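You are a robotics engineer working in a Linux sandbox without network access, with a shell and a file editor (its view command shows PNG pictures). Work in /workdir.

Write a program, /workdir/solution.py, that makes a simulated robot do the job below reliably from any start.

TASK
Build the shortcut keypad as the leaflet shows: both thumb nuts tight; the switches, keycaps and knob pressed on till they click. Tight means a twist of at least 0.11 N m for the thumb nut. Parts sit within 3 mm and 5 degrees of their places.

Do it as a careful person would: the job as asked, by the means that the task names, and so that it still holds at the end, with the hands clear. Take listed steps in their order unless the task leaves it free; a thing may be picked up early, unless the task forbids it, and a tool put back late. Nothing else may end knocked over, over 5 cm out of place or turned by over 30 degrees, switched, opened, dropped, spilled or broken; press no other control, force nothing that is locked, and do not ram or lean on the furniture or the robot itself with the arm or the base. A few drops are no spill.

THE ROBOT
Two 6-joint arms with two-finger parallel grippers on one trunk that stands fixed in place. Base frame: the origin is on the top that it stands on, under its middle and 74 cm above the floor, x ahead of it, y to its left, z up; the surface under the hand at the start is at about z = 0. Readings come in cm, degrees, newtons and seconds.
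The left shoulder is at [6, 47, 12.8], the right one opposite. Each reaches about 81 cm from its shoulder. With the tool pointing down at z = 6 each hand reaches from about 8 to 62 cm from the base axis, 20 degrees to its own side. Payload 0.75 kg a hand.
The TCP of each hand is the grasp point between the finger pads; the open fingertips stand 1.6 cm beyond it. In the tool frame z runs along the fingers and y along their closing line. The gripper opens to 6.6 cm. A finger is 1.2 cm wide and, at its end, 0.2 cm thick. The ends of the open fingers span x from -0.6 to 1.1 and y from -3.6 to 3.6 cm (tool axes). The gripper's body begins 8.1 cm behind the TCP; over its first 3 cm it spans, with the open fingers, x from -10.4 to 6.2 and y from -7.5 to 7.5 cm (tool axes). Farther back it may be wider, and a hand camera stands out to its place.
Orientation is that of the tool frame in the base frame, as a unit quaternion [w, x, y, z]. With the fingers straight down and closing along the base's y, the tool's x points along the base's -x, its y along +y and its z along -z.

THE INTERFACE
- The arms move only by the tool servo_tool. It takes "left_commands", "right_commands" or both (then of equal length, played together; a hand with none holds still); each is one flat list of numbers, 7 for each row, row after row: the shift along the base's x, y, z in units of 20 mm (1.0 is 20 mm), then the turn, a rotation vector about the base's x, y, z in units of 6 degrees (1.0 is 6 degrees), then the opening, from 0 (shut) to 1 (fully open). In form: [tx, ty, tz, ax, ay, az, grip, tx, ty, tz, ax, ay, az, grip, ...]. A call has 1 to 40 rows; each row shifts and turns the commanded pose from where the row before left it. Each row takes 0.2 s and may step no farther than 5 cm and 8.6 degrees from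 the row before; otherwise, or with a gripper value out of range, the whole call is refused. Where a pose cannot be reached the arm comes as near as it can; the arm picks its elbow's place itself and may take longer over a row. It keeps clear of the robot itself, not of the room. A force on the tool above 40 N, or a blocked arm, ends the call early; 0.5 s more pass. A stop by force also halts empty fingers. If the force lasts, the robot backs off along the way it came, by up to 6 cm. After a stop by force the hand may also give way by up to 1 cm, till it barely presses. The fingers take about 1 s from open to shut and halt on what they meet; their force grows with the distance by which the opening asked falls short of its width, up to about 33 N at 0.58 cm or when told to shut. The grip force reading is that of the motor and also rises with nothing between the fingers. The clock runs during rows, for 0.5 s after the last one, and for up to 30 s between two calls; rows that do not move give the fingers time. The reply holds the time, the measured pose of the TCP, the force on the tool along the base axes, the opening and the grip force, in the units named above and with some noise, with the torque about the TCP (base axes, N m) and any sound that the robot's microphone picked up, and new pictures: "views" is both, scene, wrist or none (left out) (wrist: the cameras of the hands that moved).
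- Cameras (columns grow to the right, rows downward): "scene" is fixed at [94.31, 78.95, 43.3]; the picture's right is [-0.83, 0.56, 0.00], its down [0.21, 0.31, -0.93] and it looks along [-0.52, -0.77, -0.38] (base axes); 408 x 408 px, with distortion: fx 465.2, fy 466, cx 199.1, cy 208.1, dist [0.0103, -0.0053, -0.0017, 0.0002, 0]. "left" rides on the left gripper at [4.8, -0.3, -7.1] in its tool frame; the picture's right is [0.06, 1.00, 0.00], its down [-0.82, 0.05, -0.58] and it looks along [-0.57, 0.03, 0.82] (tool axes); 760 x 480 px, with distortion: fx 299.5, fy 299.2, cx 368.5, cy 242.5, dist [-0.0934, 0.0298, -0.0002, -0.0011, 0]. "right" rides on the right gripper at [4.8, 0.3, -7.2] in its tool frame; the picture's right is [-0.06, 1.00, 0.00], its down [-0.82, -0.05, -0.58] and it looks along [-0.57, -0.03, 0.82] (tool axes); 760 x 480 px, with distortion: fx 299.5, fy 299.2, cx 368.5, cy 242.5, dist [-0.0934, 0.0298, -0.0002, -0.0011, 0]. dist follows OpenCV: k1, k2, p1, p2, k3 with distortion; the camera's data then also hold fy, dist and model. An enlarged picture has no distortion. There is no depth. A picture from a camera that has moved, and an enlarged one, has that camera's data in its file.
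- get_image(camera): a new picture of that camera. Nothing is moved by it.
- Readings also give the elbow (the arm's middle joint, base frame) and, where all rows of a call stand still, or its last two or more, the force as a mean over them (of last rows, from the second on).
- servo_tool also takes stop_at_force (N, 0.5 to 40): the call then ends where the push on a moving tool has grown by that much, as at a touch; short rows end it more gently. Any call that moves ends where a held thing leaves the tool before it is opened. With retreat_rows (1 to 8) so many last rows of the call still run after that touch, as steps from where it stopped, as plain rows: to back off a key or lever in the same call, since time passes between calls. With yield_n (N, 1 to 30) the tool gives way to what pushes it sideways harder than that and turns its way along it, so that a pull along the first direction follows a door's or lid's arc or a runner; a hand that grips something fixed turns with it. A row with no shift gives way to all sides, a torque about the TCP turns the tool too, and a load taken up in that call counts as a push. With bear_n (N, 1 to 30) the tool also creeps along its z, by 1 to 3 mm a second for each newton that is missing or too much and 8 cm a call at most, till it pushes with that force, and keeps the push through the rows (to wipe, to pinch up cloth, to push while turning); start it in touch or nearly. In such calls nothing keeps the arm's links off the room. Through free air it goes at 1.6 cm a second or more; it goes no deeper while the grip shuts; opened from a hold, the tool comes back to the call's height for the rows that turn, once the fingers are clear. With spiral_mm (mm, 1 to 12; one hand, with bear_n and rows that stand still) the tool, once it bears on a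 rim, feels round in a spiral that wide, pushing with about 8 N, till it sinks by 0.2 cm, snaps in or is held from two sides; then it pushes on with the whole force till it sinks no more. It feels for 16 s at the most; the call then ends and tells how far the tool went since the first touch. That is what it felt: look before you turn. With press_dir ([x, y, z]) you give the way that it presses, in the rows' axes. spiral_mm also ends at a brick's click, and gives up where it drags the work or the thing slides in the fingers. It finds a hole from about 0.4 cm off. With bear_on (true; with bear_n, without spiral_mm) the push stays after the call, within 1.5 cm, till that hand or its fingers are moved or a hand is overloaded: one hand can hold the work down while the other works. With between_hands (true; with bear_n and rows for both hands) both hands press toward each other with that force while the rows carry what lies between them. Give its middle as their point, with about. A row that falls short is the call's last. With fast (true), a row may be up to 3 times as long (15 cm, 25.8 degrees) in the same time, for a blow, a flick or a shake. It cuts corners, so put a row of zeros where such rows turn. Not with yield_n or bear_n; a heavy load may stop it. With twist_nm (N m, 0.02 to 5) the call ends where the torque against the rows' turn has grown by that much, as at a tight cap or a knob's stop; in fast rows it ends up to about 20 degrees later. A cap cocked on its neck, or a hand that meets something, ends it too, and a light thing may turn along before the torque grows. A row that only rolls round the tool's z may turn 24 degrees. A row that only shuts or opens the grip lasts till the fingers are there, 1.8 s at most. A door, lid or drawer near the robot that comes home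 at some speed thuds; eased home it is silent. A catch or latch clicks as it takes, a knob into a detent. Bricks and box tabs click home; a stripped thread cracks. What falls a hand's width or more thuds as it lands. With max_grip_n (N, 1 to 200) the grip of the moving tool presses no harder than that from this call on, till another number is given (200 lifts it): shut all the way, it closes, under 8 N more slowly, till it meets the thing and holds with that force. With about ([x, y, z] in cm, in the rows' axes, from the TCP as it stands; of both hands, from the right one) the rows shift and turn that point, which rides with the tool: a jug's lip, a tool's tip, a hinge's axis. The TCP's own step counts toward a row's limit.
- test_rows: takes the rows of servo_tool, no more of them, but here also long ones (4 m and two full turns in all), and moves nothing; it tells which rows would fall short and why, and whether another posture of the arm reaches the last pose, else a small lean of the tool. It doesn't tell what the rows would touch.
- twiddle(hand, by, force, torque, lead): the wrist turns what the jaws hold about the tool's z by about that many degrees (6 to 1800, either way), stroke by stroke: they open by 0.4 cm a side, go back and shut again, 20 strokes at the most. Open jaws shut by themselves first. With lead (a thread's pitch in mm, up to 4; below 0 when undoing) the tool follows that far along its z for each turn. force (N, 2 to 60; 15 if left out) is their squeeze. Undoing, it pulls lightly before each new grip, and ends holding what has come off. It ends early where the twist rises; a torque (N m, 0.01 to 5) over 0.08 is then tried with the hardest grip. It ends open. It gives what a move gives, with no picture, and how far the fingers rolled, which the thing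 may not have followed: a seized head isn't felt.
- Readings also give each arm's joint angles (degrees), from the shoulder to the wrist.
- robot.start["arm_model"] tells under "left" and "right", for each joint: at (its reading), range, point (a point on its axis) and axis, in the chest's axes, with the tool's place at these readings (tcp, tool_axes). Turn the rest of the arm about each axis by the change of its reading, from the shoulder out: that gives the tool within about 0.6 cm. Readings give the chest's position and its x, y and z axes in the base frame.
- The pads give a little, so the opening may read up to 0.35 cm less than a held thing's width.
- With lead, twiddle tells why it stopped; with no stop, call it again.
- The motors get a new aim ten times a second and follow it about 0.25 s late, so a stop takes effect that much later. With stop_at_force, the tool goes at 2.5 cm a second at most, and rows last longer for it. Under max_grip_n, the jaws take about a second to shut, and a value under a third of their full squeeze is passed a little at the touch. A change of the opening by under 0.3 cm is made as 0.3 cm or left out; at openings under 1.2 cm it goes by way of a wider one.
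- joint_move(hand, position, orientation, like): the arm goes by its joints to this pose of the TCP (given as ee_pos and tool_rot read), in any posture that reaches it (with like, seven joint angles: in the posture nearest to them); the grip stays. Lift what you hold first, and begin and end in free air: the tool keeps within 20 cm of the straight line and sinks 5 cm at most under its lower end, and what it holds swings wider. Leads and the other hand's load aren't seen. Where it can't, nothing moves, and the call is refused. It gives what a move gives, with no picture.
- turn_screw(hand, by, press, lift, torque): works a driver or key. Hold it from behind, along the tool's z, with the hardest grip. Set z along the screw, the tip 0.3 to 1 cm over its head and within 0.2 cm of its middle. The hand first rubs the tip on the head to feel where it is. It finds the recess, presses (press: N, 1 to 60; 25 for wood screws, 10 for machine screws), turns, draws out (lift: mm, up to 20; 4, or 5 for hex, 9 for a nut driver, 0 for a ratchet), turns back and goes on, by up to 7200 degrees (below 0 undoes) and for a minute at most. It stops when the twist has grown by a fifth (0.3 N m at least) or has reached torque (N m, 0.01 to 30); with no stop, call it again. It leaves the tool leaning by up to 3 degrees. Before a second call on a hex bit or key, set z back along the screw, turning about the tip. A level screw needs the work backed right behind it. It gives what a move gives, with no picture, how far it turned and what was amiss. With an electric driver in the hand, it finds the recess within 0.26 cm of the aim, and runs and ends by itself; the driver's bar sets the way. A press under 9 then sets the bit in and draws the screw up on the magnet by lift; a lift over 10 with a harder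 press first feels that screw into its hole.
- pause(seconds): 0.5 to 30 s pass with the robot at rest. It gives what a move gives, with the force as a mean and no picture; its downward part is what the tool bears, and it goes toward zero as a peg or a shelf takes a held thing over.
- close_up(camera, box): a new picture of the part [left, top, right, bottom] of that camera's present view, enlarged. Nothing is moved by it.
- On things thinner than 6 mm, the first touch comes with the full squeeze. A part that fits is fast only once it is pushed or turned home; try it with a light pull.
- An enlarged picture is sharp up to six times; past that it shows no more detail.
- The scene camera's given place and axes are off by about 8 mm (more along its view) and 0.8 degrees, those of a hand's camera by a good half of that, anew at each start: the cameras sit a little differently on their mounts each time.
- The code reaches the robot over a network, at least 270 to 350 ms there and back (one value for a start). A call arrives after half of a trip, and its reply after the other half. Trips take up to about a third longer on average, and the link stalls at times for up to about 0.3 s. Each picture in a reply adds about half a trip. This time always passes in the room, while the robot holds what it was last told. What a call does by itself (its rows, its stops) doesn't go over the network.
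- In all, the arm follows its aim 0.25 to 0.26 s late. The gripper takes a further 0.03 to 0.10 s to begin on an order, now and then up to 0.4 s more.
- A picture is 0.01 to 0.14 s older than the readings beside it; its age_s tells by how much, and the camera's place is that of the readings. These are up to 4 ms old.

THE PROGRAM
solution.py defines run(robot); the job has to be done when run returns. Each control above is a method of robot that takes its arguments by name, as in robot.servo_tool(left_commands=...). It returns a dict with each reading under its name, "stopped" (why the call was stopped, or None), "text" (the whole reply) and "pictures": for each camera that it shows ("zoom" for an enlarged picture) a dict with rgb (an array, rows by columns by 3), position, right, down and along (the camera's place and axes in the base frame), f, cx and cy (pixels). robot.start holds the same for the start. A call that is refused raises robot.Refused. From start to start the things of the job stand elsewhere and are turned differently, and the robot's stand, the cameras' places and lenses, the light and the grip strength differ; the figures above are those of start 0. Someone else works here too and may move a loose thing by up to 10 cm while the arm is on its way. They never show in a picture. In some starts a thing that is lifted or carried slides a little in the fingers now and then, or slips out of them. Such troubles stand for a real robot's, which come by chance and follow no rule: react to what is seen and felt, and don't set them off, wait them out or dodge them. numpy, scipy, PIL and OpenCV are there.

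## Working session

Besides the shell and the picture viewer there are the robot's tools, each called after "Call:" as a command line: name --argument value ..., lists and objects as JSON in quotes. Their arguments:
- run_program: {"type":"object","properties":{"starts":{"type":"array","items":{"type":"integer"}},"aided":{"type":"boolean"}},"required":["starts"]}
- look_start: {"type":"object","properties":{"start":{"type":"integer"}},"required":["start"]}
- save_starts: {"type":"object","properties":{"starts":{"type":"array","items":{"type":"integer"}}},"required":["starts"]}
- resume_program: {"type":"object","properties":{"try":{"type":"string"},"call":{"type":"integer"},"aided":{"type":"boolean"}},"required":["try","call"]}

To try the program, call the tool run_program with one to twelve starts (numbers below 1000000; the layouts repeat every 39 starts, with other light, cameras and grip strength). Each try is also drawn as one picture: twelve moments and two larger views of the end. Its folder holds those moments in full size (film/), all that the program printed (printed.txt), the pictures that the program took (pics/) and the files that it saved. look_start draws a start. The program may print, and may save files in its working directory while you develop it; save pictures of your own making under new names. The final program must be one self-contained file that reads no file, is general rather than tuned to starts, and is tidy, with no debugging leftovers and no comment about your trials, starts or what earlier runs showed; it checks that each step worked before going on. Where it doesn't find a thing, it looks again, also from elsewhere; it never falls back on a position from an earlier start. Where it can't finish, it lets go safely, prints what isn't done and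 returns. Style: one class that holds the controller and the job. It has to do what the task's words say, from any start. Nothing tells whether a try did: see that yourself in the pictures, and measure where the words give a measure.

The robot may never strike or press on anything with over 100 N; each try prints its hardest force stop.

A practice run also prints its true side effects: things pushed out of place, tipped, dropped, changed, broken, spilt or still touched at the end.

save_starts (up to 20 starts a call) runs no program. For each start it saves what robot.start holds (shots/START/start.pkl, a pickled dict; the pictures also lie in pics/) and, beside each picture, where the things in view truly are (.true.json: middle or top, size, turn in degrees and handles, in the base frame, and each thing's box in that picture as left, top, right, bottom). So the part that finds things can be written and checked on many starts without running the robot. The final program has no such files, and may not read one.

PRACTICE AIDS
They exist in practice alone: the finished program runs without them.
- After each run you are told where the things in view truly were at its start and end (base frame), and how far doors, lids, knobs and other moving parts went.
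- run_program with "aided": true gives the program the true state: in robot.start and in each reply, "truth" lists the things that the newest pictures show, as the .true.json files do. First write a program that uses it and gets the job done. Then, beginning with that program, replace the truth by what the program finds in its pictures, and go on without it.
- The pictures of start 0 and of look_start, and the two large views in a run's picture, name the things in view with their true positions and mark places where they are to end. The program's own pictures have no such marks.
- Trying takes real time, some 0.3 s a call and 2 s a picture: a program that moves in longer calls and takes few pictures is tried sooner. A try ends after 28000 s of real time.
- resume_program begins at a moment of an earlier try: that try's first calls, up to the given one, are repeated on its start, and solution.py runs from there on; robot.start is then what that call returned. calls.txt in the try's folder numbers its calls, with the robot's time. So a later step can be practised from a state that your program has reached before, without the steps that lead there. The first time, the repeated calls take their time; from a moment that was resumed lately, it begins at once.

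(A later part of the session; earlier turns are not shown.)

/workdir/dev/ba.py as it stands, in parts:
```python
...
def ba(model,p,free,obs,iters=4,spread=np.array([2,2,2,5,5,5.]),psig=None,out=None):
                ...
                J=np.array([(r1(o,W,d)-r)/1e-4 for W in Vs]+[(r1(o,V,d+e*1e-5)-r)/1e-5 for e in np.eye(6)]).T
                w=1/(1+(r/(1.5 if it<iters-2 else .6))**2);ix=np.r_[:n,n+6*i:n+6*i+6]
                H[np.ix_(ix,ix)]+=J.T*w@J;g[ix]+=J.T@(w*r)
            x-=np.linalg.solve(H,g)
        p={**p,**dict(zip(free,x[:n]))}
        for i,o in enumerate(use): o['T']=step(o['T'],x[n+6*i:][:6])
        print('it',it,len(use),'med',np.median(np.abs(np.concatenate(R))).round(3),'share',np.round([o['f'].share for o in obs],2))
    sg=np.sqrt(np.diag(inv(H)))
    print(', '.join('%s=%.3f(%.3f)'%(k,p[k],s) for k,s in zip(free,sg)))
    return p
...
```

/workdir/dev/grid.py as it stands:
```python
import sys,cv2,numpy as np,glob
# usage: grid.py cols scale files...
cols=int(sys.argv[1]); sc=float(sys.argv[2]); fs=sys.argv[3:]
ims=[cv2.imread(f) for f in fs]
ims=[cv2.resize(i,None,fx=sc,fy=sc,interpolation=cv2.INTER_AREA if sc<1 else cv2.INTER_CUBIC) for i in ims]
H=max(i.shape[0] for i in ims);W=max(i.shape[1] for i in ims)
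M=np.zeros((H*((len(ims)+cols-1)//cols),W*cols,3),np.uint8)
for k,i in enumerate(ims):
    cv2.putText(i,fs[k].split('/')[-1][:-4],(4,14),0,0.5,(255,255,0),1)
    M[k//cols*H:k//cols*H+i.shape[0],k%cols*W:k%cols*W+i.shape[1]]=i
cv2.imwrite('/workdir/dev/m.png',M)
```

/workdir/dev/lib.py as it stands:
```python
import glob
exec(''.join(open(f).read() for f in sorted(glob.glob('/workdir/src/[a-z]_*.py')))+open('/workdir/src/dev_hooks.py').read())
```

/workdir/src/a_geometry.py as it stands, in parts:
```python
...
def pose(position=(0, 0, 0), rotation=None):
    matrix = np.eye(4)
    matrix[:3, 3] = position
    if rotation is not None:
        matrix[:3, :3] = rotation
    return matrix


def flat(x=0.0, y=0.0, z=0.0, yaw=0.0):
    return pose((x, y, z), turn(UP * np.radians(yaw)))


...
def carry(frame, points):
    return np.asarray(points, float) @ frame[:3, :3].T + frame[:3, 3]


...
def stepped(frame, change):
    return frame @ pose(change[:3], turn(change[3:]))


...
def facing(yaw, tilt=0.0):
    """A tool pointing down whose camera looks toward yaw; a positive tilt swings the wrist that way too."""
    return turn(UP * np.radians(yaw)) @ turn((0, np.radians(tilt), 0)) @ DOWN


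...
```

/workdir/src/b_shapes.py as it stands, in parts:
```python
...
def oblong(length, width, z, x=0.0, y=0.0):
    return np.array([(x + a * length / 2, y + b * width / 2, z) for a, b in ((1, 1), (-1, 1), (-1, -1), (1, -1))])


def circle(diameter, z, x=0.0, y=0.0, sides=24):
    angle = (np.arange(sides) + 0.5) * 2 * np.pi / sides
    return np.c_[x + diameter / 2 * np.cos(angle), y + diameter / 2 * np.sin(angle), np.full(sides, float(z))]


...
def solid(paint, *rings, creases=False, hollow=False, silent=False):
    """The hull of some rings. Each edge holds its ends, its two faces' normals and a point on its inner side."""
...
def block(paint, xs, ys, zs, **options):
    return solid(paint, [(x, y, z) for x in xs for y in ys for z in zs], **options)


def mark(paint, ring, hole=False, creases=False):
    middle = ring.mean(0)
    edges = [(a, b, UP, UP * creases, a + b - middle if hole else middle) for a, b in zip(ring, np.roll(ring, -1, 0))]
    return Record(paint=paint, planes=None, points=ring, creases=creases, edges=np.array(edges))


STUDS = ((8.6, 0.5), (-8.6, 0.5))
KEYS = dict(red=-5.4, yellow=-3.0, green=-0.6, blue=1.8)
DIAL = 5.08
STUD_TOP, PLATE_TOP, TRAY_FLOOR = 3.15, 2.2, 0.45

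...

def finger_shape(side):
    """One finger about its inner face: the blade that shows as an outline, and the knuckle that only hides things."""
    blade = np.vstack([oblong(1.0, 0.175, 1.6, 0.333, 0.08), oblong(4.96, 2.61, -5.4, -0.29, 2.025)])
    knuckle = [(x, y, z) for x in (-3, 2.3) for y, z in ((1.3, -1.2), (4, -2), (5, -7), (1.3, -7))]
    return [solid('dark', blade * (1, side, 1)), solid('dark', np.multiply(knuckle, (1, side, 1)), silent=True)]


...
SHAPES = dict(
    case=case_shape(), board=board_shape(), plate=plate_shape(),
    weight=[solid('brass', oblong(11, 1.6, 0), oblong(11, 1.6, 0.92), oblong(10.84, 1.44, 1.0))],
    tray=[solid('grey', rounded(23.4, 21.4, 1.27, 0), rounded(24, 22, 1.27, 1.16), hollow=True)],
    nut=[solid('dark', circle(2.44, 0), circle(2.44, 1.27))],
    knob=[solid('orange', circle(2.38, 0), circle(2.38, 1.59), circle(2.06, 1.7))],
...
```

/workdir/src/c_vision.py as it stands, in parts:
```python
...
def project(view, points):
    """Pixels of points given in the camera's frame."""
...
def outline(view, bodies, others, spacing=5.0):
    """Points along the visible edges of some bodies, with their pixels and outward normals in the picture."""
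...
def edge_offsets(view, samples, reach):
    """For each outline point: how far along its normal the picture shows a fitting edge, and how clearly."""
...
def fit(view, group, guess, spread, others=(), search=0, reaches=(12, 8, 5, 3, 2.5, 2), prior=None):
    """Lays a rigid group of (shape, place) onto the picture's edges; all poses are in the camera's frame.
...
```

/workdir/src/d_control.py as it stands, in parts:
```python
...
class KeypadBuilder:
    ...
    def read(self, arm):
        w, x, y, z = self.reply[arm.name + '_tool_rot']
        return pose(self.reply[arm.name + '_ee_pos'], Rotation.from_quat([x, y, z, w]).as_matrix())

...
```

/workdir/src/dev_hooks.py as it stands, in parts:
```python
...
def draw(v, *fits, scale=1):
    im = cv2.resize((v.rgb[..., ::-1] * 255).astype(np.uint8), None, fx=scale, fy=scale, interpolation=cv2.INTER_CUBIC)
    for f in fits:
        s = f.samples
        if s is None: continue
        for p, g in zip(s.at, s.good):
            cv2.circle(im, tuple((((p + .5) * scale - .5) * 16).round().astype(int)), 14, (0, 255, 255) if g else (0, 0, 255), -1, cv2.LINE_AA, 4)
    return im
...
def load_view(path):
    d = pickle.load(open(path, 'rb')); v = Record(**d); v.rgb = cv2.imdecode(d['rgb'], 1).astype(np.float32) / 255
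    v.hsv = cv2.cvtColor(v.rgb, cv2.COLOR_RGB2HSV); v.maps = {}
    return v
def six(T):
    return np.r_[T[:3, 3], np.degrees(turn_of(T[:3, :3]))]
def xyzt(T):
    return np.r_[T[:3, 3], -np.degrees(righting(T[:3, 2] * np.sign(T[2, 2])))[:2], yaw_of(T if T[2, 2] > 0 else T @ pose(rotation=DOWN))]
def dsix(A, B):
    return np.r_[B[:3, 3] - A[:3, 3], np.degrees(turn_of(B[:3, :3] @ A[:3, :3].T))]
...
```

Call:
run_program --starts '[1]' --aided true

```text
start 1: the program ran to its end; ended at 203 s after 110 calls; force stops 0; side effects: none; picture: runs/013_start1/film.png
truly, at the start (base frame, cm): keypad case middle [43.8, -1.9, 1.6], turned 89.0 degrees; brass weight middle [52.7, -28.0, 0.9], turned 90.0 degrees; keypad board middle [46.7, -27.9, 2.0], turned 90.0 degrees; switch plate middle [39.5, -27.9, 1.5], turned 90.0 degrees; thumb nut middle [53.6, 17.3, 1.1], turned 93.0 degrees; thumb nut middle [53.2, 23.8, 1.1], turned 93.0 degrees; key switch middle [47.7, 16.4, 1.2], turned 93.0 degrees; key switch middle [47.4, 21.4, 1.2], turned 93.0 degrees; key switch middle [47.1, 26.4, 1.2], turned 93.0 degrees; key switch middle [46.8, 31.4, 1.2], turned 93.0 degrees; red keycap middle [41.3, 26.1, 1.0], turned 93.0 degrees; yellow keycap middle [41.9, 16.1, 1.0], turned 93.0 degrees; green keycap middle [41.0, 31.0, 1.0], turned 93.0 degrees; blue keycap middle [41.6, 21.1, 1.0], turned 93.0 degrees; volume knob middle [52.8, 30.8, 1.3], turned 93.0 degrees; leaflet middle [16.0, 0.8, 13.3], turned 90.0 degrees
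truly, at the end (base frame, cm): keypad case middle [43.8, -2.0, 1.6], turned 88.0 degrees; brass weight middle [43.7, -2.0, 1.0], turned 88.0 degrees; keypad board middle [43.9, -2.0, 2.4], turned 88.0 degrees; switch plate middle [44.6, -1.6, 2.9], turned 91.0 degrees; thumb nut middle [53.6, 17.3, 1.1], turned 93.0 degrees; thumb nut middle [53.2, 23.8, 1.1], turned 93.0 degrees; key switch middle [47.7, 16.4, 1.2], turned 93.0 degrees; key switch middle [47.4, 21.4, 1.2], turned 93.0 degrees; key switch middle [47.1, 26.4, 1.2], turned 93.0 degrees; key switch middle [46.8, 31.4, 1.2], turned 93.0 degrees; red keycap middle [41.3, 26.1, 1.0], turned 93.0 degrees; yellow keycap middle [41.9, 16.1, 1.0], turned 93.0 degrees; green keycap middle [41.0, 31.0, 1.0], turned 93.0 degrees; blue keycap middle [41.6, 21.1, 1.0], turned 93.0 degrees; volume knob middle [52.8, 30.8, 1.3], turned 93.0 degrees; keypad board tray middle [45.9, -27.9, 0.7], turned 90.0 degrees
  0.    91.66] share 0.98 n 293
   st 83 True 154.8 (-1.3 0.3 -0.6 0.1) [-0.47  0.05  0.08]
   st 84 True 156.9 (-0.4 0.4 0.3 0.1) [-0.31 -0.11  0.06]
 fit 85 plate [ 39.3  -27.93   1.2    0.13   0.09  91.77] share 1.00 n 312
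open 5.32 26.9
   mv 87  162.0 err [ 0.07  0.01  0.16  0.02 -0.07 -0.18] F [-0.4, -0.1, -1.9]
 fit 88 held [ 39.25 -27.92   6.3    0.54   0.14  91.43] share 0.97 n 289
      truth switch plate [39.4, -27.8, 6.6] 90.0 1
   mv 89  166.5 err [ 0.23 -0.02 -0.19 -0.26  0.06 -0.15] F [-5.0, -3.7, -1.1]
   mv 90  169.0 err [ 0.01 -0.07 -0.8  -0.59  0.79 -0.13] F [8.1, 7.5, 1.4]
 fit 91 held [48.66 -2.35  4.19 -0.77  0.81 89.2 ] share 0.97 n 289
 fit 91 case [43.75 -2.17  0.   -0.   -0.   89.35] share 0.85 n 174
   mv 92  172.6 err [-0.13 -0.1  -0.46 -0.57  0.47 -0.  ] F [1.5, 0.3, -2.1]
 fit 93 held [38.51 -2.19  5.03 -0.74  0.46 89.47] share 0.96 n 288
 fit 93 case [43.78 -2.07  0.    0.   -0.   89.6 ] share 0.63 n 123
      truth switch plate [38.5, -2.0, 5.4] 88.0 1
      truth keypad case [43.8, -2.0, 1.6] 88.0 0
== state 93 plate sighted t 172.6
   mv 94  176.1 err [-0.15 -0.05  0.37  0.19 -0.14  0.05] F [-2.9, -2.8, -1.4]
   st 95 True 178.4 (0.2 0.0 -0.4 0.1) [-0.05 -0.06  0.06]
   st 96 True 180.5 (0.3 0.0 -0.4 0.2) [-0.14  0.01  0.16]
 fit 97 held [43.72 -2.05  3.58 -0.39  0.22 89.6 ] share 0.98 n 295
      truth switch plate [43.7, -1.9, 3.9] 88.0 0
      truth keypad case [43.8, -2.0, 1.6] 88.0 0
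   mv 98  183.2 err [-0.02 -0.02  0.15 -0.12  0.18  0.25] F [11.6, 12.1, -0.9]
   mv 99  185.3 err [ 0.06  0.27  0.75  0.69 -0.28  0.09] F [5.7, 6.1, 15.0]
   mv 100  187.6 err [ 0.16  0.34  1.36  1.26 -0.67 -0.06] F [1.0, 1.9, 15.5]
 fit 101 held [43.82 -1.7   3.11  0.05 -0.45 89.56] share 0.97 n 297
      truth switch plate [43.8, -1.5, 3.5] 88.0 1
      truth keypad case [43.8, -2.0, 1.6] 88.0 0
open 6.42
   mv 103  192.3 err [ 0.04  0.01 -0.4  -0.33 -0.01  0.08] F [10.1, 10.8, 2.3]
 fit 104 put [43.75 -2.1   1.67 -0.33 -0.02 88.9 ] share 0.07 n 17
 fit 104 case [43.77 -2.12  0.    0.    0.   89.48] share 0.00 n 0
      truth switch plate [44.6, -1.6, 2.9] 91.0 24
      truth keypad case [43.8, -2.0, 1.6] 88.0 0
 fit 106 plate_tour [44.43 -1.84  0.17 -0.08  0.1  92.68] share 0.48 n 111
 fit 108 plate_tour [43.98 -2.08  0.04  0.04  0.06 87.33] share 0.10 n 34
 fit 110 plate_tour [44.48 -1.84 -0.06  1.4   0.06 92.45] share 0.50 n 104
== state 110 plate put t 202.7
[ 0.19  1.32  0.44  0.06  0.2   0.13  0.1   1.41  0.19 -0.42  0.11  0.22]
```

```bash
cd /workdir; sed 's/  */ /g' runs/013_start1/printed.txt | sed -n '14,88p' | grep -v ' mv '
```

```text
 fit 17 held [48.63 -1.94 5.4 -0.36 -0.24 88.87] share 0.84 n 114
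 fit 17 case [43.71 -2.13 0. -0. 0. 89.25] share 0.90 n 251
 fit 19 held [38.59 -1.92 5.3 -0.37 0.21 89.42] share 0.92 n 125
 fit 19 case [43.79 -2.01 0. -0. 0. 89.89] share 1.00 n 197
 truth brass weight [38.6, -1.7, 5.9] 88.0 1
 truth keypad case [43.8, -1.9, 1.6] 89.0 0
== state 19 weight sighted t 37.3
 st 22 True 45.3 (-1.4 1.8 1.1 0.2) (-1.5 0.9 -0.5 -0.0) [-0.08 -0.22 -0.04]
 fit 23 held [43.51 -2.03 1.81 0.38 -0.13 89.51] share 0.99 n 134
 fit 23 case [43.8 -2.12 0. 0. 0. 89.87] share 0.99 n 270
 st 31 True 62.7 (-0.8 0.9 0.7 -0.3) (-1.0 0.0 -3.5 -0.1) (0.6 1.0 0.8 0.0) (0.8 -1.4 -2.1 0.0) (1.9 0.0 1.8 0.0) (0.9 -0.3 2.6 -0.0) (-1.7 0.3 -4.2 0.2) (-0.1 -0.4 -0.8 0.0) [-0.15 -0.19 0.01]
 fit 32 held [43.68 -2.11 1.21 0.43 0.05 89.77] share 0.95 n 129
 truth brass weight [43.7, -1.8, 1.9] 88.0 0
 truth keypad case [43.8, -1.9, 1.6] 89.0 0
 fit 33 held [43.68 -2.11 1.22 0.46 0.12 89.74] share 0.95 n 129
 truth brass weight [43.7, -1.8, 1.9] 88.0 0
 truth keypad case [43.8, -1.9, 1.6] 89.0 0
open 2.64
 fit 36 put [43.75 -2.26 0.52 -0.62 -0.07 89.35] share 0.90 n 82
 fit 36 case [43.78 -2.15 -0.03 0.03 -0.02 89.35] share 1.00 n 261
 truth brass weight [43.8, -2.0, 1.0] 88.0 0
 truth keypad case [43.8, -2.0, 1.6] 88.0 0
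 fit 38 weight_tour [43.66 -2.2 0. -0. -0. 89.52] share 0.84 n 310
 fit 40 weight_tour [43.57 -2.19 0. 0. -0. 89.95] share 0.82 n 280
 fit 42 weight_tour [43.68 -2.11 -0. -0. -0. 89.75] share 1.00 n 268
== state 42 weight put t 78.8
[ 0.18 1.35 0.35 0.11 0.16 0.19 0.09 0.89 0.32 -0.38 0.1 0.19]
 fit 44 board [ 46.36 -27.97 1.32 0. 0. 91.27] share 0.95 n 203
 fit 46 board [ 46.44 -27.98 1.32 0. 0. 91.47] share 0.92 n 208
 st 47 True 89.0 (-1.0 -0.4 -1.0 -0.1) [ 0.06 0.47 -0.1 ]
 st 52 True 99.4 (-1.1 -0.1 0.3 0.3) (2.4 0.1 0.2 0.1) (1.8 0.6 2.4 -0.1) (1.2 0.1 0.7 0.1) (-1.1 -0.1 -0.3 0.1) [ 0.07 -0.21 0.12]
 fit 53 board [ 46.49 -27.98 1.34 0.15 0.03 91.63] share 0.89 n 192
open 4.25 27.0
 fit 56 held [ 46.47 -27.98 6.45 0.7 1.75 91.25] share 0.87 n 180
 truth keypad board [46.7, -27.9, 7.1] 89.0 1
 fit 59 held [48.76 -1.95 5.27 -0.55 0.04 89.69] share 0.89 n 185
 fit 59 case [43.76 -2.32 0. -0. 0. 89.15] share 0.76 n 150
 fit 61 held [38.7 -2.31 4.87 -0.91 0.39 88.88] share 0.89 n 184
 fit 61 case [43.81 -2.19 -0.11 -0.14 0.11 89.91] share 0.51 n 109
 truth keypad board [38.6, -2.1, 5.7] 88.0 1
 truth keypad case [43.8, -2.0, 1.6] 88.0 0
== state 61 board sighted t 115.1
 st 63 True 120.3 (0.9 0.7 0.9 -0.1) [ 0.02 0.24 -0.08]
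 st 64 True 122.5 (0.5 0.4 0.5 0.2) [-0.14 0.19 0.24]
 fit 65 held [43.71 -2.16 3.67 -0.14 0.53 89.86] share 0.90 n 186
 truth keypad board [43.7, -2.0, 4.5] 89.0 0
 truth keypad case [43.8, -2.0, 1.6] 88.0 0
 fit 69 held [43.72 -2.16 1.6 -0.2 -0.36 89.73] share 0.86 n 177
 truth keypad board [43.7, -2.0, 2.4] 88.0 1
 truth keypad case [43.8, -2.0, 1.6] 88.0 0
open 5.26
 fit 72 put [43.67 -2.15 1.66 -0.02 0.51 89.48] share 0.96 n 200
 fit 72 case [43.71 -2.24 0.03 -0.24 0.1 89.47] share 1.00 n 241
 truth keypad board [43.7, -2.0, 2.3] 88.0 0
 truth keypad case [43.8, -2.0, 1.6] 88.0 0
 fit 74 board_tour [43.59 -2.19 0. -0. -0. 89.52] share 0.98 n 412
 fit 76 board_tour [43.47 -2.08 0. 0. -0. 89.93] share 0.94 n 457
 fit 78 board_tour [43.68 -2.16 0. -0. 0. 89.53] share 0.87 n 321
== state 78 board put t 144.6
```

```bash
cd /workdir/runs/013_start1; python3 ../../dev/grid.py 2 0.95 v091*.jpg v093*.jpg v097*.jpg v101*.jpg v072*.jpg v065*.jpg
```

```text
(no output)
```

View /workdir/dev/m.png

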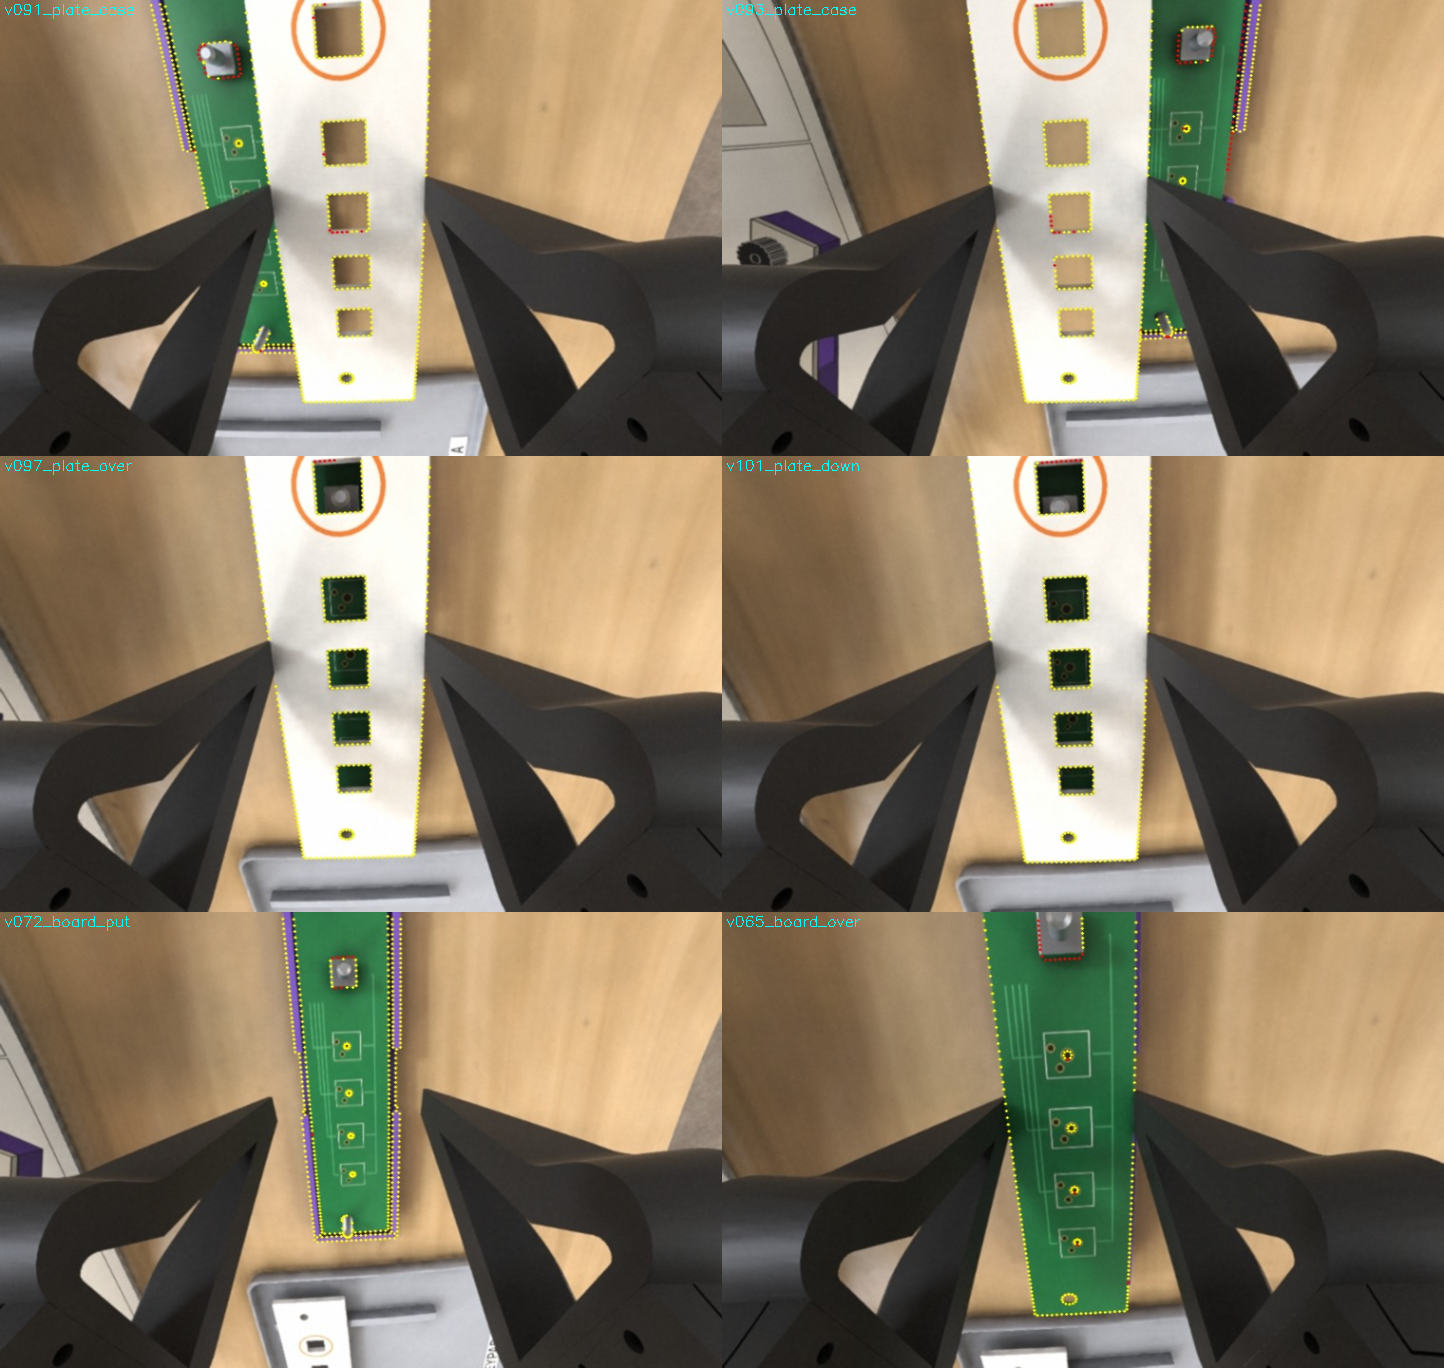

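```bash
cd /workdir/dev; cat > ba2.py <<'E'
from lib import *
import glob
def verts(G): return np.vstack([carry(T,pc.points) for sh,T in G for pc in sh])
def edge_ids(G):
    out=[];o=0
    for sh,T in G:
        for pc in sh:
            for e in pc.edges: out.append([o+np.argmin(norm(pc.points-e[k],axis=1)) for k in (0,1)])
            o+=len(pc.points)
    return np.array(out)
def ba(model,p,free,obs,iters=4,spread=np.array([.5,.5,.5,3,3,3.])):
    """model(p,kind)->group; obs: dict(v,T(cam frame),others,kind)"""
    kinds=set(o['kind'] for o in obs);n=len(free)
    for it in range(iters):
        G={k:model(p,k) for k in kinds};V={k:verts(G[k]) for k in kinds};E={k:edge_ids(G[k]) for k in kinds}
        dV={k:[(verts(model({**p,f:p[f]+1e-3},k))-V[k])/1e-3 for f in free] for k in kinds}
        H=np.eye(n)/.15**2;g=np.zeros(n);R=[]
        for o in obs:
            k=o['kind'];v=o['v'];z=max(1,v.lens[0,0]/450)
            f=o['f']=fit(v,G[k],o['T'],o.get('spread',spread),o['others'],reaches=tuple(z*r for r in((8,5,3) if it==0 else (4,3))));o['T']=f.pose
            if f.samples is None: continue
            s=f.samples;s.at=project(v,s.point);off,tr=edge_offsets(v,s,z*(4 if it<iters-2 else 2.5));goal=s.at+off[:,None]*s.normal
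            # local coords: samples were made at the pose before the last refinement
            s2=outline(v,[(sh,f.pose@at) for sh,at in G[k]],o['others']);off,tr=edge_offsets(v,s2,z*(4 if it<iters-2 else 2.5));goal=s2.at+off[:,None]*s2.normal
            L=carry(inv(f.pose),s2.point);A,B=V[k][E[k][:,0]],V[k][E[k][:,1]];d=B-A
            t=np.clip(((L[:,None]-A)*d).sum(2)/(d*d).sum(1),0,1);e=norm(A+t[...,None]*d-L[:,None],axis=2).argmin(1);t=t[np.arange(len(L)),e][:,None]
            res=lambda T,P:((project(v,carry(T,P))-goal)*s2.normal).sum(1)
            r=res(f.pose,L);R.append(r[tr>0]/z)
            J=np.array([(res(f.pose,L+1e-4*(W[E[k][e,0]]*(1-t)+W[E[k][e,1]]*t))-r)/1e-4 for W in dV[k]]+[(res(stepped(f.pose,c*1e-5),L)-r)/1e-5 for c in np.eye(6)]).T
            w=tr/(1+(r/z/(1.5 if it<iters-2 else .6))**2)/z**2;h=J.T*w@J;gg=J.T@(w*r);sp=o.get('spread',spread)
            Hp=inv(h[n:,n:]+np.diag(1/np.r_[sp[:3],np.radians(sp[3:])]**2));H+=h[:n,:n]-h[:n,n:]@Hp@h[n:,:n];g+=gg[:n]-h[:n,n:]@Hp@gg[n:]
        x=-np.linalg.solve(H,g);p={**p,**{f:p[f]+d for f,d in zip(free,x)}}
        print('it',it,'med',np.median(np.abs(np.concatenate(R))).round(3),'share',np.mean([o['f'].share for o in obs]).round(2),np.min([o['f'].share for o in obs]).round(2))
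    print(', '.join('%s=%.3f(%.3f)'%(k,p[k],s) for k,s in zip(free,np.sqrt(np.diag(inv(H))))))
    return p
def show(obs,cols=2,sc=1):
    ims=[cv2.resize(draw(o['v'],o['f']),None,fx=sc,fy=sc) for o in obs];ims+=[0*ims[0]]*(-len(ims)%cols)
    cv2.imwrite('/workdir/dev/m.png',np.vstack([np.hstack(ims[i:i+cols]) for i in range(0,len(ims),cols)]))
E
cat > t9.py <<'E'
from ba2 import *
def model(P,kind):
    p=Record(**P);a,b=p.l/2,p.w/2;I=np.eye(4)
    c=[block('purple',(-a,a),(-b,b),(p.z0,p.fz))]
    for s in(-1,1):
        c+=[block('purple',(s*a,s*(a-p.t)),(-b,b),(p.z0,p.h),creases=True),block('purple',(s*p.px1,s*(p.px1+p.pt)),(-p.py-p.pt,p.py+p.pt),(p.fz,p.ph),creases=True)]
        for u in(-1,1):
            c+=[block('purple',(s*p.n,s*(a-p.t)),(u*b,u*(b-p.t)),(p.z0,p.h),creases=True),block('purple',(s*p.px0,s*p.px1),(u*p.py,u*(p.py+p.pt)),(p.fz,p.ph),creases=True)]
        c+=[solid('purple',circle(1.4,p.fz,s*8.6,p.hy,12),circle(1.4,1.6,s*8.6,p.hy,12)),solid('grey',circle(p.sd,1.6,s*8.6,p.hy,12),circle(p.sd,p.sz0,s*8.6,p.hy,12),circle(p.td,p.sz,s*8.6,p.hy,12))]
    w=[solid('brass',oblong(11,1.6,0),oblong(11,1.6,1-p.bev),oblong(11-2*p.bev,1.6-2*p.bev,1))]
    bd=[block('green',(-p.bl/2,p.bl/2),(-p.bw/2,p.bw/2),(0,.16)),*(mark('green',circle(p.bh,.16,x,p.hy,12),hole=True) for x in(-8.6,8.6)),*(mark('green',circle(p.bk,.16,x,0,8),hole=True) for x in KEYS.values()),
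        solid('grey',oblong(p.e,p.e,.16,p.ex),oblong(p.e,p.e,p.ez,p.ex)),solid('grey',circle(p.shd,p.ez,p.ex,0,12),circle(p.shd,p.shz,p.ex,0,12))]
    pl=[block('white',(-p.pl/2,p.pl/2),(-p.pw/2,p.pw/2),(0,.5),silent=True),mark('white',oblong(p.pl,p.pw,.5)),*(mark('white',oblong(p.cut,p.cut,.5,x),hole=True) for x in KEYS.values()),mark('white',oblong(p.cut2,p.cut2,.5,p.ex),hole=True),*(mark('white',circle(p.phd,.5,x,p.hy,12),hole=True) for x in(-8.6,8.6))]
    return dict(case=[(c,I)],cw=[(c,I),(w,flat(p.wx,p.wy,p.wz,p.wa*10))],cb=[(c,I),(bd,flat(p.bx,p.by,p.bz,p.ba*10))],board=[(bd,I)],plate=[(pl,I)],weight=[(w,I)])[kind]
P=dict(l=20.38,w=5.38,z0=.2,fz=.45,t=.38,h=1.8,n=1.62,px0=3.63,px1=5.57,py=.87,pt=.27,ph=.95,hy=.5,sd=.6,sz0=3.,td=.35,sz=3.22,bev=.08,wx=0,wy=0,wz=.5,wa=0,
  bl=19.16,bw=4.26,bh=.67,bk=.27,e=1.15,ex=5.08,ez=.95,shd=.6,shz=1.78,bx=0,by=0,bz=1.65,ba=0,pl=20.4,pw=5.4,cut=1.42,cut2=1.42,phd=.66)
obs=[]
def add(pat,kind,i,dz=0,hide=None):
    for f in sorted(glob.glob('../runs/'+pat+'.pkl')):
        v=load_view(f);oth=list(v.blockers)
        if hide: oth.append((SHAPES[hide],v.fits[1][0]))
        obs.append(dict(v=v,T=v.fits[i][0]@flat(z=dz),others=oth,kind=kind,name=f))
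add('01[13]*/v*weight_case','case',0,-.1,'weight');add('013*/v*weight_near','case',0,-.1,'weight');add('013*/v*weight_tour','cw',0,-.1);add('013*/v*weight_put','cw',0,-.1)
add('013*/v*board_tour','cb',0,-.1);add('013*/v*board_put','cb',0,-.1);add('013*/v*plate_case','cb',0,-.1,'plate')
add('01[13]*/v*_board','board',0);add('01[13]*/v*_board_at','board',0);add('01[13]*/v*_plate','plate',0);add('01[13]*/v*_plate_at','plate',0)
P=ba(model,P,[k for k in P if k not in('h',)],obs,6)
print([round(o['f'].share,2) for o in obs])
show([obs[i] for i in(0,6,10,13)])
E
time python3 t9.py
```

```text
it 0 med 0.206 share 0.93 0.63
it 1 med 0.165 share 0.95 0.84
it 2 med 0.158 share 0.96 0.85
it 3 med 0.158 share 0.96 0.87
it 4 med 0.157 share 0.96 0.86
it 5 med 0.148 share 0.96 0.87
l=20.298(0.029), w=5.345(0.008), z0=0.179(0.052), fz=0.414(0.019), t=0.367(0.002), n=1.610(0.007), px0=3.599(0.015), px1=5.544(0.018), py=0.836(0.012), pt=0.313(0.020), ph=1.007(0.036), hy=0.497(0.005), sd=0.628(0.013), sz0=2.961(0.041), td=0.395(0.078), sz=3.156(0.050), bev=0.940(0.037), wx=-0.086(0.018), wy=0.022(0.004), wz=1.393(0.022), wa=-0.017(0.007), bl=19.142(0.021), bw=4.258(0.006), bh=0.692(0.017), bk=0.299(0.006), e=1.220(0.009), ex=5.089(0.007), ez=0.709(0.036), shd=1.077(0.037), shz=1.121(0.063), bx=0.030(0.010), by=0.042(0.003), bz=1.582(0.011), ba=0.003(0.004), pl=20.402(0.023), pw=5.389(0.006), cut=1.424(0.004), cut2=1.430(0.006), phd=0.678(0.014)
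[np.float64(0.92), np.float64(0.93), np.float64(0.91), np.float64(1.0), np.float64(1.0), np.float64(0.97), np.float64(0.94), np.float64(0.98), np.float64(0.96), np.float64(0.99), np.float64(0.95), np.float64(1.0), np.float64(0.97), np.float64(0.87), np.float64(0.87), np.float64(0.95), np.float64(0.94), np.float64(0.94), np.float64(0.94), np.float64(0.93), np.float64(0.93), np.float64(1.0), np.float64(1.0), np.float64(1.0), np.float64(1.0), np.float64(1.0), np.float64(1.0)]
real	0m18.109s
user	0m22.799s
sys	0m0.503s
```

View /workdir/dev/m.png

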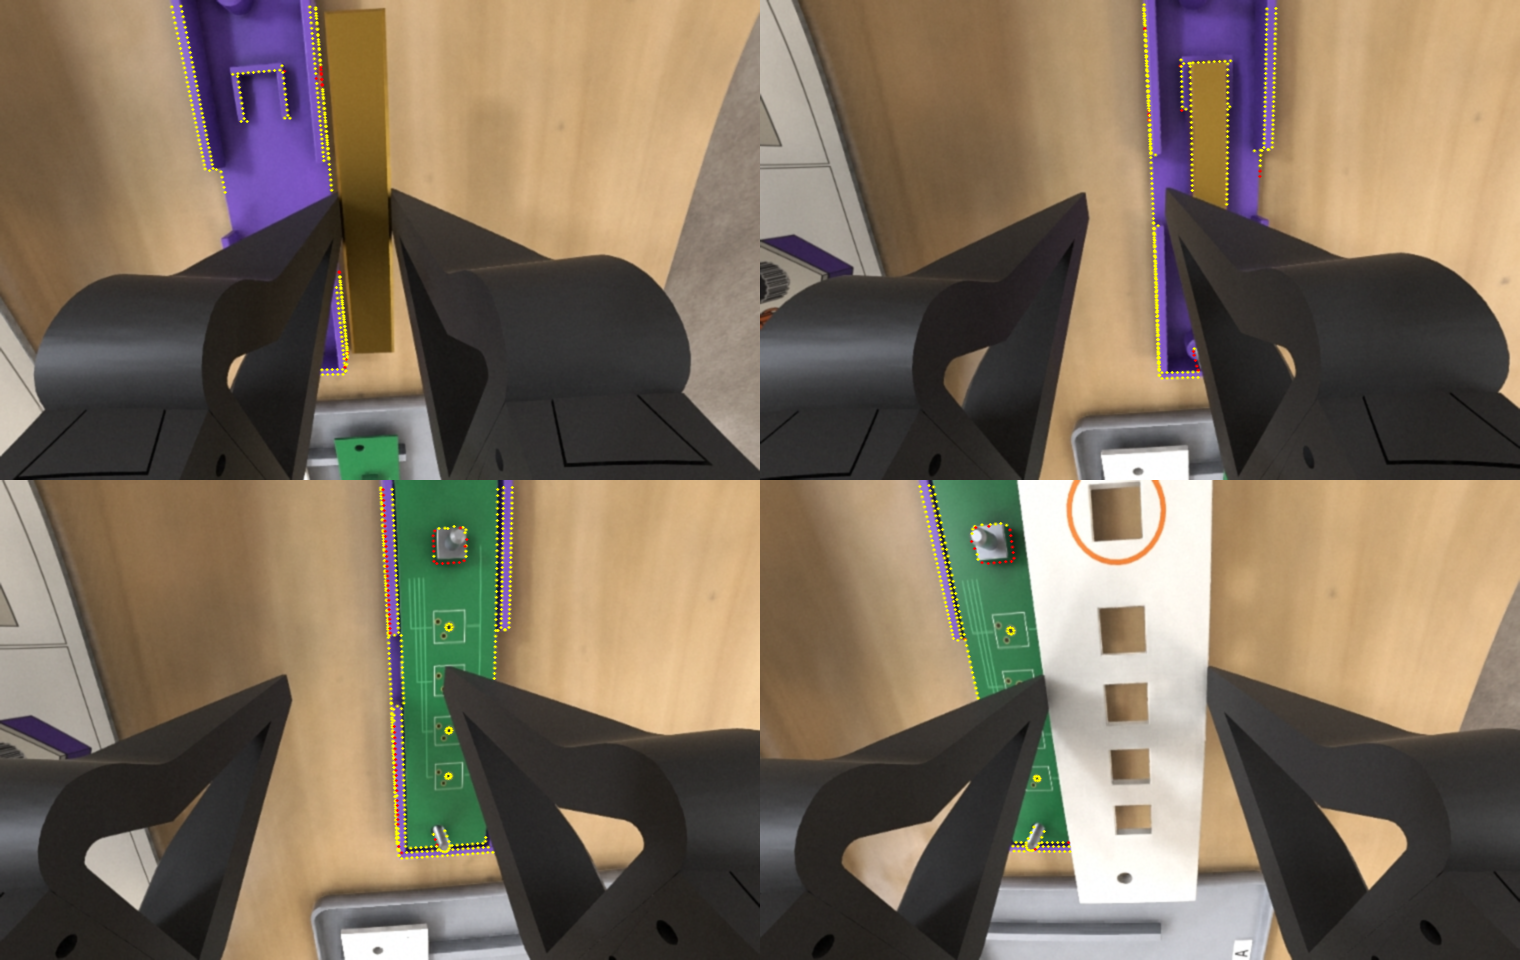

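```bash
cd /workdir; python3 - <<'E'
p='src/b_shapes.py'; s=open(p).read()
a=s.index("STUD_TOP, PLATE_TOP"); b=s.index("def finger_shape")
s=s[:a]+'''STUD_TOP, PLATE_TOP, TRAY_FLOOR = 3.2, 2.3, 0.45


def case_shape():
    pieces = [block('purple', (-10.18, 10.18), (-2.685, 2.685), (0.2, 0.45))]
    for x, y in STUDS:
        end = np.sign(x)
        pieces += [block('purple', (end * 9.81, end * 10.18), (-2.685, 2.685), (0.2, 1.8), creases=True),
                   block('purple', (end * 5.56, end * 5.87), (-1.15, 1.15), (0.45, 1), creases=True),
                   solid('purple', circle(1.4, 0.45, x, y, 12), circle(1.4, 1.6, x, y, 12)),
                   solid('grey', *(circle(d, z, x, y, 12) for d, z in ((0.62, 1.6), (0.62, 2.98), (0.38, STUD_TOP))))]
        for side in (-1, 1):
            pieces += [block('purple', (end * 1.61, end * 9.81), (side * 2.315, side * 2.685), (0.2, 1.8), creases=True),
                       block('purple', (end * 3.61, end * 5.56), (side * 0.84, side * 1.15), (0.45, 1), creases=True)]
    return pieces


def board_shape():
    return [block('green', (-9.58, 9.58), (-2.13, 2.13), (0, 0.16)),
            *(mark('green', circle(0.69, 0.16, x, y, 12), hole=True) for x, y in STUDS),
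            *(mark('green', circle(0.3, 0.16, x, 0, 8), hole=True) for x in KEYS.values()),
            solid('grey', oblong(1.2, 1.2, 0.16, DIAL), oblong(1.2, 1.2, 0.9, DIAL), silent=True),
            solid('grey', circle(0.6, 0.9, DIAL, 0, 12), circle(0.6, 1.78, DIAL, 0, 12), silent=True)]


def plate_shape():
    return [block('white', (-10.2, 10.2), (-2.695, 2.695), (0, 0.5), silent=True), mark('white', oblong(20.4, 5.39, 0.5)),
            *(mark('white', oblong(1.425, 1.425, 0.5, x), hole=True) for x in (*KEYS.values(), DIAL)),
            *(mark('white', circle(0.68, 0.5, x, y, 12), hole=True) for x, y in STUDS)]


'''+s[b:]
s=s.replace("oblong(11, 1.6, 0.92), oblong(10.84, 1.44, 1.0)","oblong(11, 1.6, 0.94), oblong(10.88, 1.48, 1.0)")
open(p,'w').write(s)
E
cd dev; cat > t10.py <<'E'
from lib import *
import glob
L=pickle.load(open('../runs/013_start1/log.pkl','rb'))
for f in sorted(glob.glob('../runs/013_start1/v*.pkl')):
    v=load_view(f);n=int(f.split('/v')[-1][:3]);r=[l[2] for l in L[:n] if l[0]=='servo_tool'][-1]
    w,x,y,z=r['right_tool_rot'];T=pose(r['right_ee_pos'],Rotation.from_quat([x,y,z,w]).as_matrix())
    print(f[19:-4],dsix(T,v.reading),six(inv(pose(rotation=facing(180,15)))@v.arm.held) if 0 else (xyzt(pose(rotation=facing(180,15))@v.arm.held) if v.arm.held is not None else ''),np.degrees(v.arm.twist)[:2],round(v.arm.lift,2))
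E
python3 t10.py | sed 's/  */ /g'
```

```text
v002_tray [-0.11 0.04 0.01 -0.11 -0.02 0.01] [ 2.49 -0.68] 0.43
v004_weight [-0.09 0.06 0.03 -0.06 0.04 -0. ] [ 2.49 -0.68] 0.43
v006_weight [-0.1 0.1 0.02 -0.01 0.08 -0.01] [ 2.49 -0.68] 0.43
v011_weight_at [-0.11 0.08 0.03 -0.11 0.11 0.07] [ 2.49 -0.68] 0.43
v014_weight_held [-0.09 0.06 0.01 -0.1 0.09 -0.01] [ 0.69 -0.01 -1.63 0.12 -0.37 -0.21] [ 2.49 -0.68] 0.43
v017_weight_case [-0.12 0.07 0. -0.15 0.05 0.09] [ 0.69 0. -1.62 0.13 -0.49 -0.34] [ 2.79 -1.13] 0.39
v019_weight_case [-0.08 0.07 0.03 -0.17 0.08 0.04] [ 0.69 -0.01 -1.63 0.3 -0.39 -0.25] [ 2.68 -1.24] 0.55
v023_weight_near [-0.1 0.02 0.04 -0.2 0.22 0.05] [ 0.63 -0. -1.63 0.38 -1.07 -0.33] [ 2.5 -1.36] 0.38
v032_weight_over [-0.11 0.04 0.01 -0.14 0.09 0.07] [ 0.64 -0. -1.65 0.51 -1.79 -0.53] [ 2.5 -1.36] 0.38
v033_weight_down [-0.11 0.04 0.02 -0.13 0.09 0.07] [ 0.63 -0. -1.65 0.59 -1.81 -0.55] [ 2.5 -1.36] 0.38
v036_weight_put [-0.11 0.03 -0.02 -0.1 0.08 0.06] [ 0.63 -0. -1.65 0.59 -1.81 -0.55] [ 2.5 -1.36] 0.38
v038_weight_tour [-0.08 0.06 0.04 -0.12 0.11 0.09] [ 0.63 -0. -1.65 0.59 -1.81 -0.55] [ 2.7 -1.19] 0.38
v040_weight_tour [-0.12 0.01 0.01 -0.08 0. 0.02] [ 0.63 -0. -1.65 0.59 -1.81 -0.55] [ 3.1 -0.51] 0.65
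v042_weight_tour [-0.11 0.11 -0.01 -0.12 0.08 0.05] [ 0.63 -0. -1.65 0.59 -1.81 -0.55] [ 3.34 -0.69] 0.23
v044_board [-0.12 0.05 0. -0.27 0.01 0.09] [ 0.63 -0. -1.65 0.59 -1.81 -0.55] [ 2.56 -0.37] 0.29
v046_board [-0.08 0.06 0.02 -0.07 -0.02 -0.03] [ 0.63 -0. -1.65 0.59 -1.81 -0.55] [ 2.45 -0.36] 0.31
v053_board_at [-0.06 0.05 0.02 -0.09 0.01 -0.02] [ 0.63 -0. -1.65 0.59 -1.81 -0.55] [ 2.45 -0.36] 0.31
v056_board_held [-0.1 0.06 0.01 -0.09 -0.02 0.02] [ 0.67 -0.02 -0.97 1.45 -0.61 -0.18] [ 2.45 -0.36] 0.31
v059_board_case [-0.09 0.04 -0.02 -0.12 0.05 -0.02] [ 0.68 -0.02 -0.97 1.49 -0.51 -0.2 ] [ 2.52 -0.96] 0.45
v061_board_case [-0.1 0.04 0. -0.1 0.14 0.01] [ 0.69 -0.05 -1. 1.62 -0.23 -0.34] [ 2.52 -0.96] 0.45
v065_board_over [-0.11 0.06 0.02 -0.04 0.05 0.08] [ 0.69 -0.04 -1. 1.9 -0.28 -0.33] [ 2.52 -0.96] 0.45
v069_board_down [-0.08 0.07 -0. -0.14 0.1 0.07] [ 0.73 -0.03 -0.93 1.68 -0.22 -0.26] [ 2.52 -0.96] 0.45
v072_board_put [-0.1 0.08 0.01 -0.08 -0.02 -0.02] [ 0.73 -0.03 -0.93 1.68 -0.22 -0.26] [ 2.52 -0.96] 0.45
v074_board_tour [-0.1 0.09 0.02 -0.12 0.04 0.07] [ 0.73 -0.03 -0.93 1.68 -0.22 -0.26] [ 2.84 -1.1 ] 0.31
v076_board_tour [-0.09 0.03 0.01 -0.06 -0.02 0.03] [ 0.73 -0.03 -0.93 1.68 -0.22 -0.26] [ 3.72 -0.37] 0.61
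v078_board_tour [-0.1 0.06 -0. -0.11 0.15 0.04] [ 0.73 -0.03 -0.93 1.68 -0.22 -0.26] [ 3.27 -1.17] 0.27
v080_plate [-0.1 0.03 0.01 -0.15 0.06 0. ] [ 0.73 -0.03 -0.93 1.68 -0.22 -0.26] [ 2.07 -1.48] 0.3
v082_plate [-0.1 0.03 -0. -0.26 0.01 0.12] [ 0.73 -0.03 -0.93 1.68 -0.22 -0.26] [ 1.83 -1.58] 0.27
v085_plate_at [-0.09 0.08 0.02 -0.15 0.05 -0.04] [ 0.73 -0.03 -0.93 1.68 -0.22 -0.26] [ 1.83 -1.58] 0.27
v088_plate_held [-0.11 0.08 -0.01 -0.12 0.02 -0.01] [ 0.68 0.01 -1.26 0.17 -0.64 -0.04] [ 1.83 -1.58] 0.27
v091_plate_case [-0.11 0.06 0.01 -0.21 0.11 0.05] [ 0.68 0. -1.78 0.08 -0.69 -0.29] [ 2.6 -1.86] 0.44
v093_plate_case [-0.09 0.05 0.01 -0.18 0.13 0.11] [ 0.67 0. -1.78 -0.07 -0.7 -0.29] [ 2.59 -1.68] 0.46
v097_plate_over [-0.07 0.08 0.03 -0.18 0.1 -0.04] [ 0.68 0. -1.79 0.04 -0.63 -0.29] [ 2.59 -1.68] 0.46
v101_plate_down [-0.11 0.06 0.02 -0.1 0.14 0.11] [ 0.66 0. -1.77 0.12 0.48 -0.26] [ 2.59 -1.68] 0.46
v104_plate_put [-0.13 0.05 -0.1 -0.15 0.03 0.06] [ 0.66 0. -1.77 0.12 0.48 -0.26] [ 2.59 -1.68] 0.46
v106_plate_tour [-0.05 0.09 0.09 -0.12 0.08 0. ] [ 0.66 0. -1.77 0.12 0.48 -0.26] [ 2.59 -1.68] 0.46
v108_plate_tour [-0.13 0.1 0.04 0.01 0.1 0.09] [ 0.66 0. -1.77 0.12 0.48 -0.26] [ 2.59 -1.68] 0.46
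v110_plate_tour [-0.12 0.08 0.04 -0.07 0.08 -0.05] [ 0.66 0. -1.77 0.12 0.48 -0.26] [ 2.59 -1.68] 0.46
```

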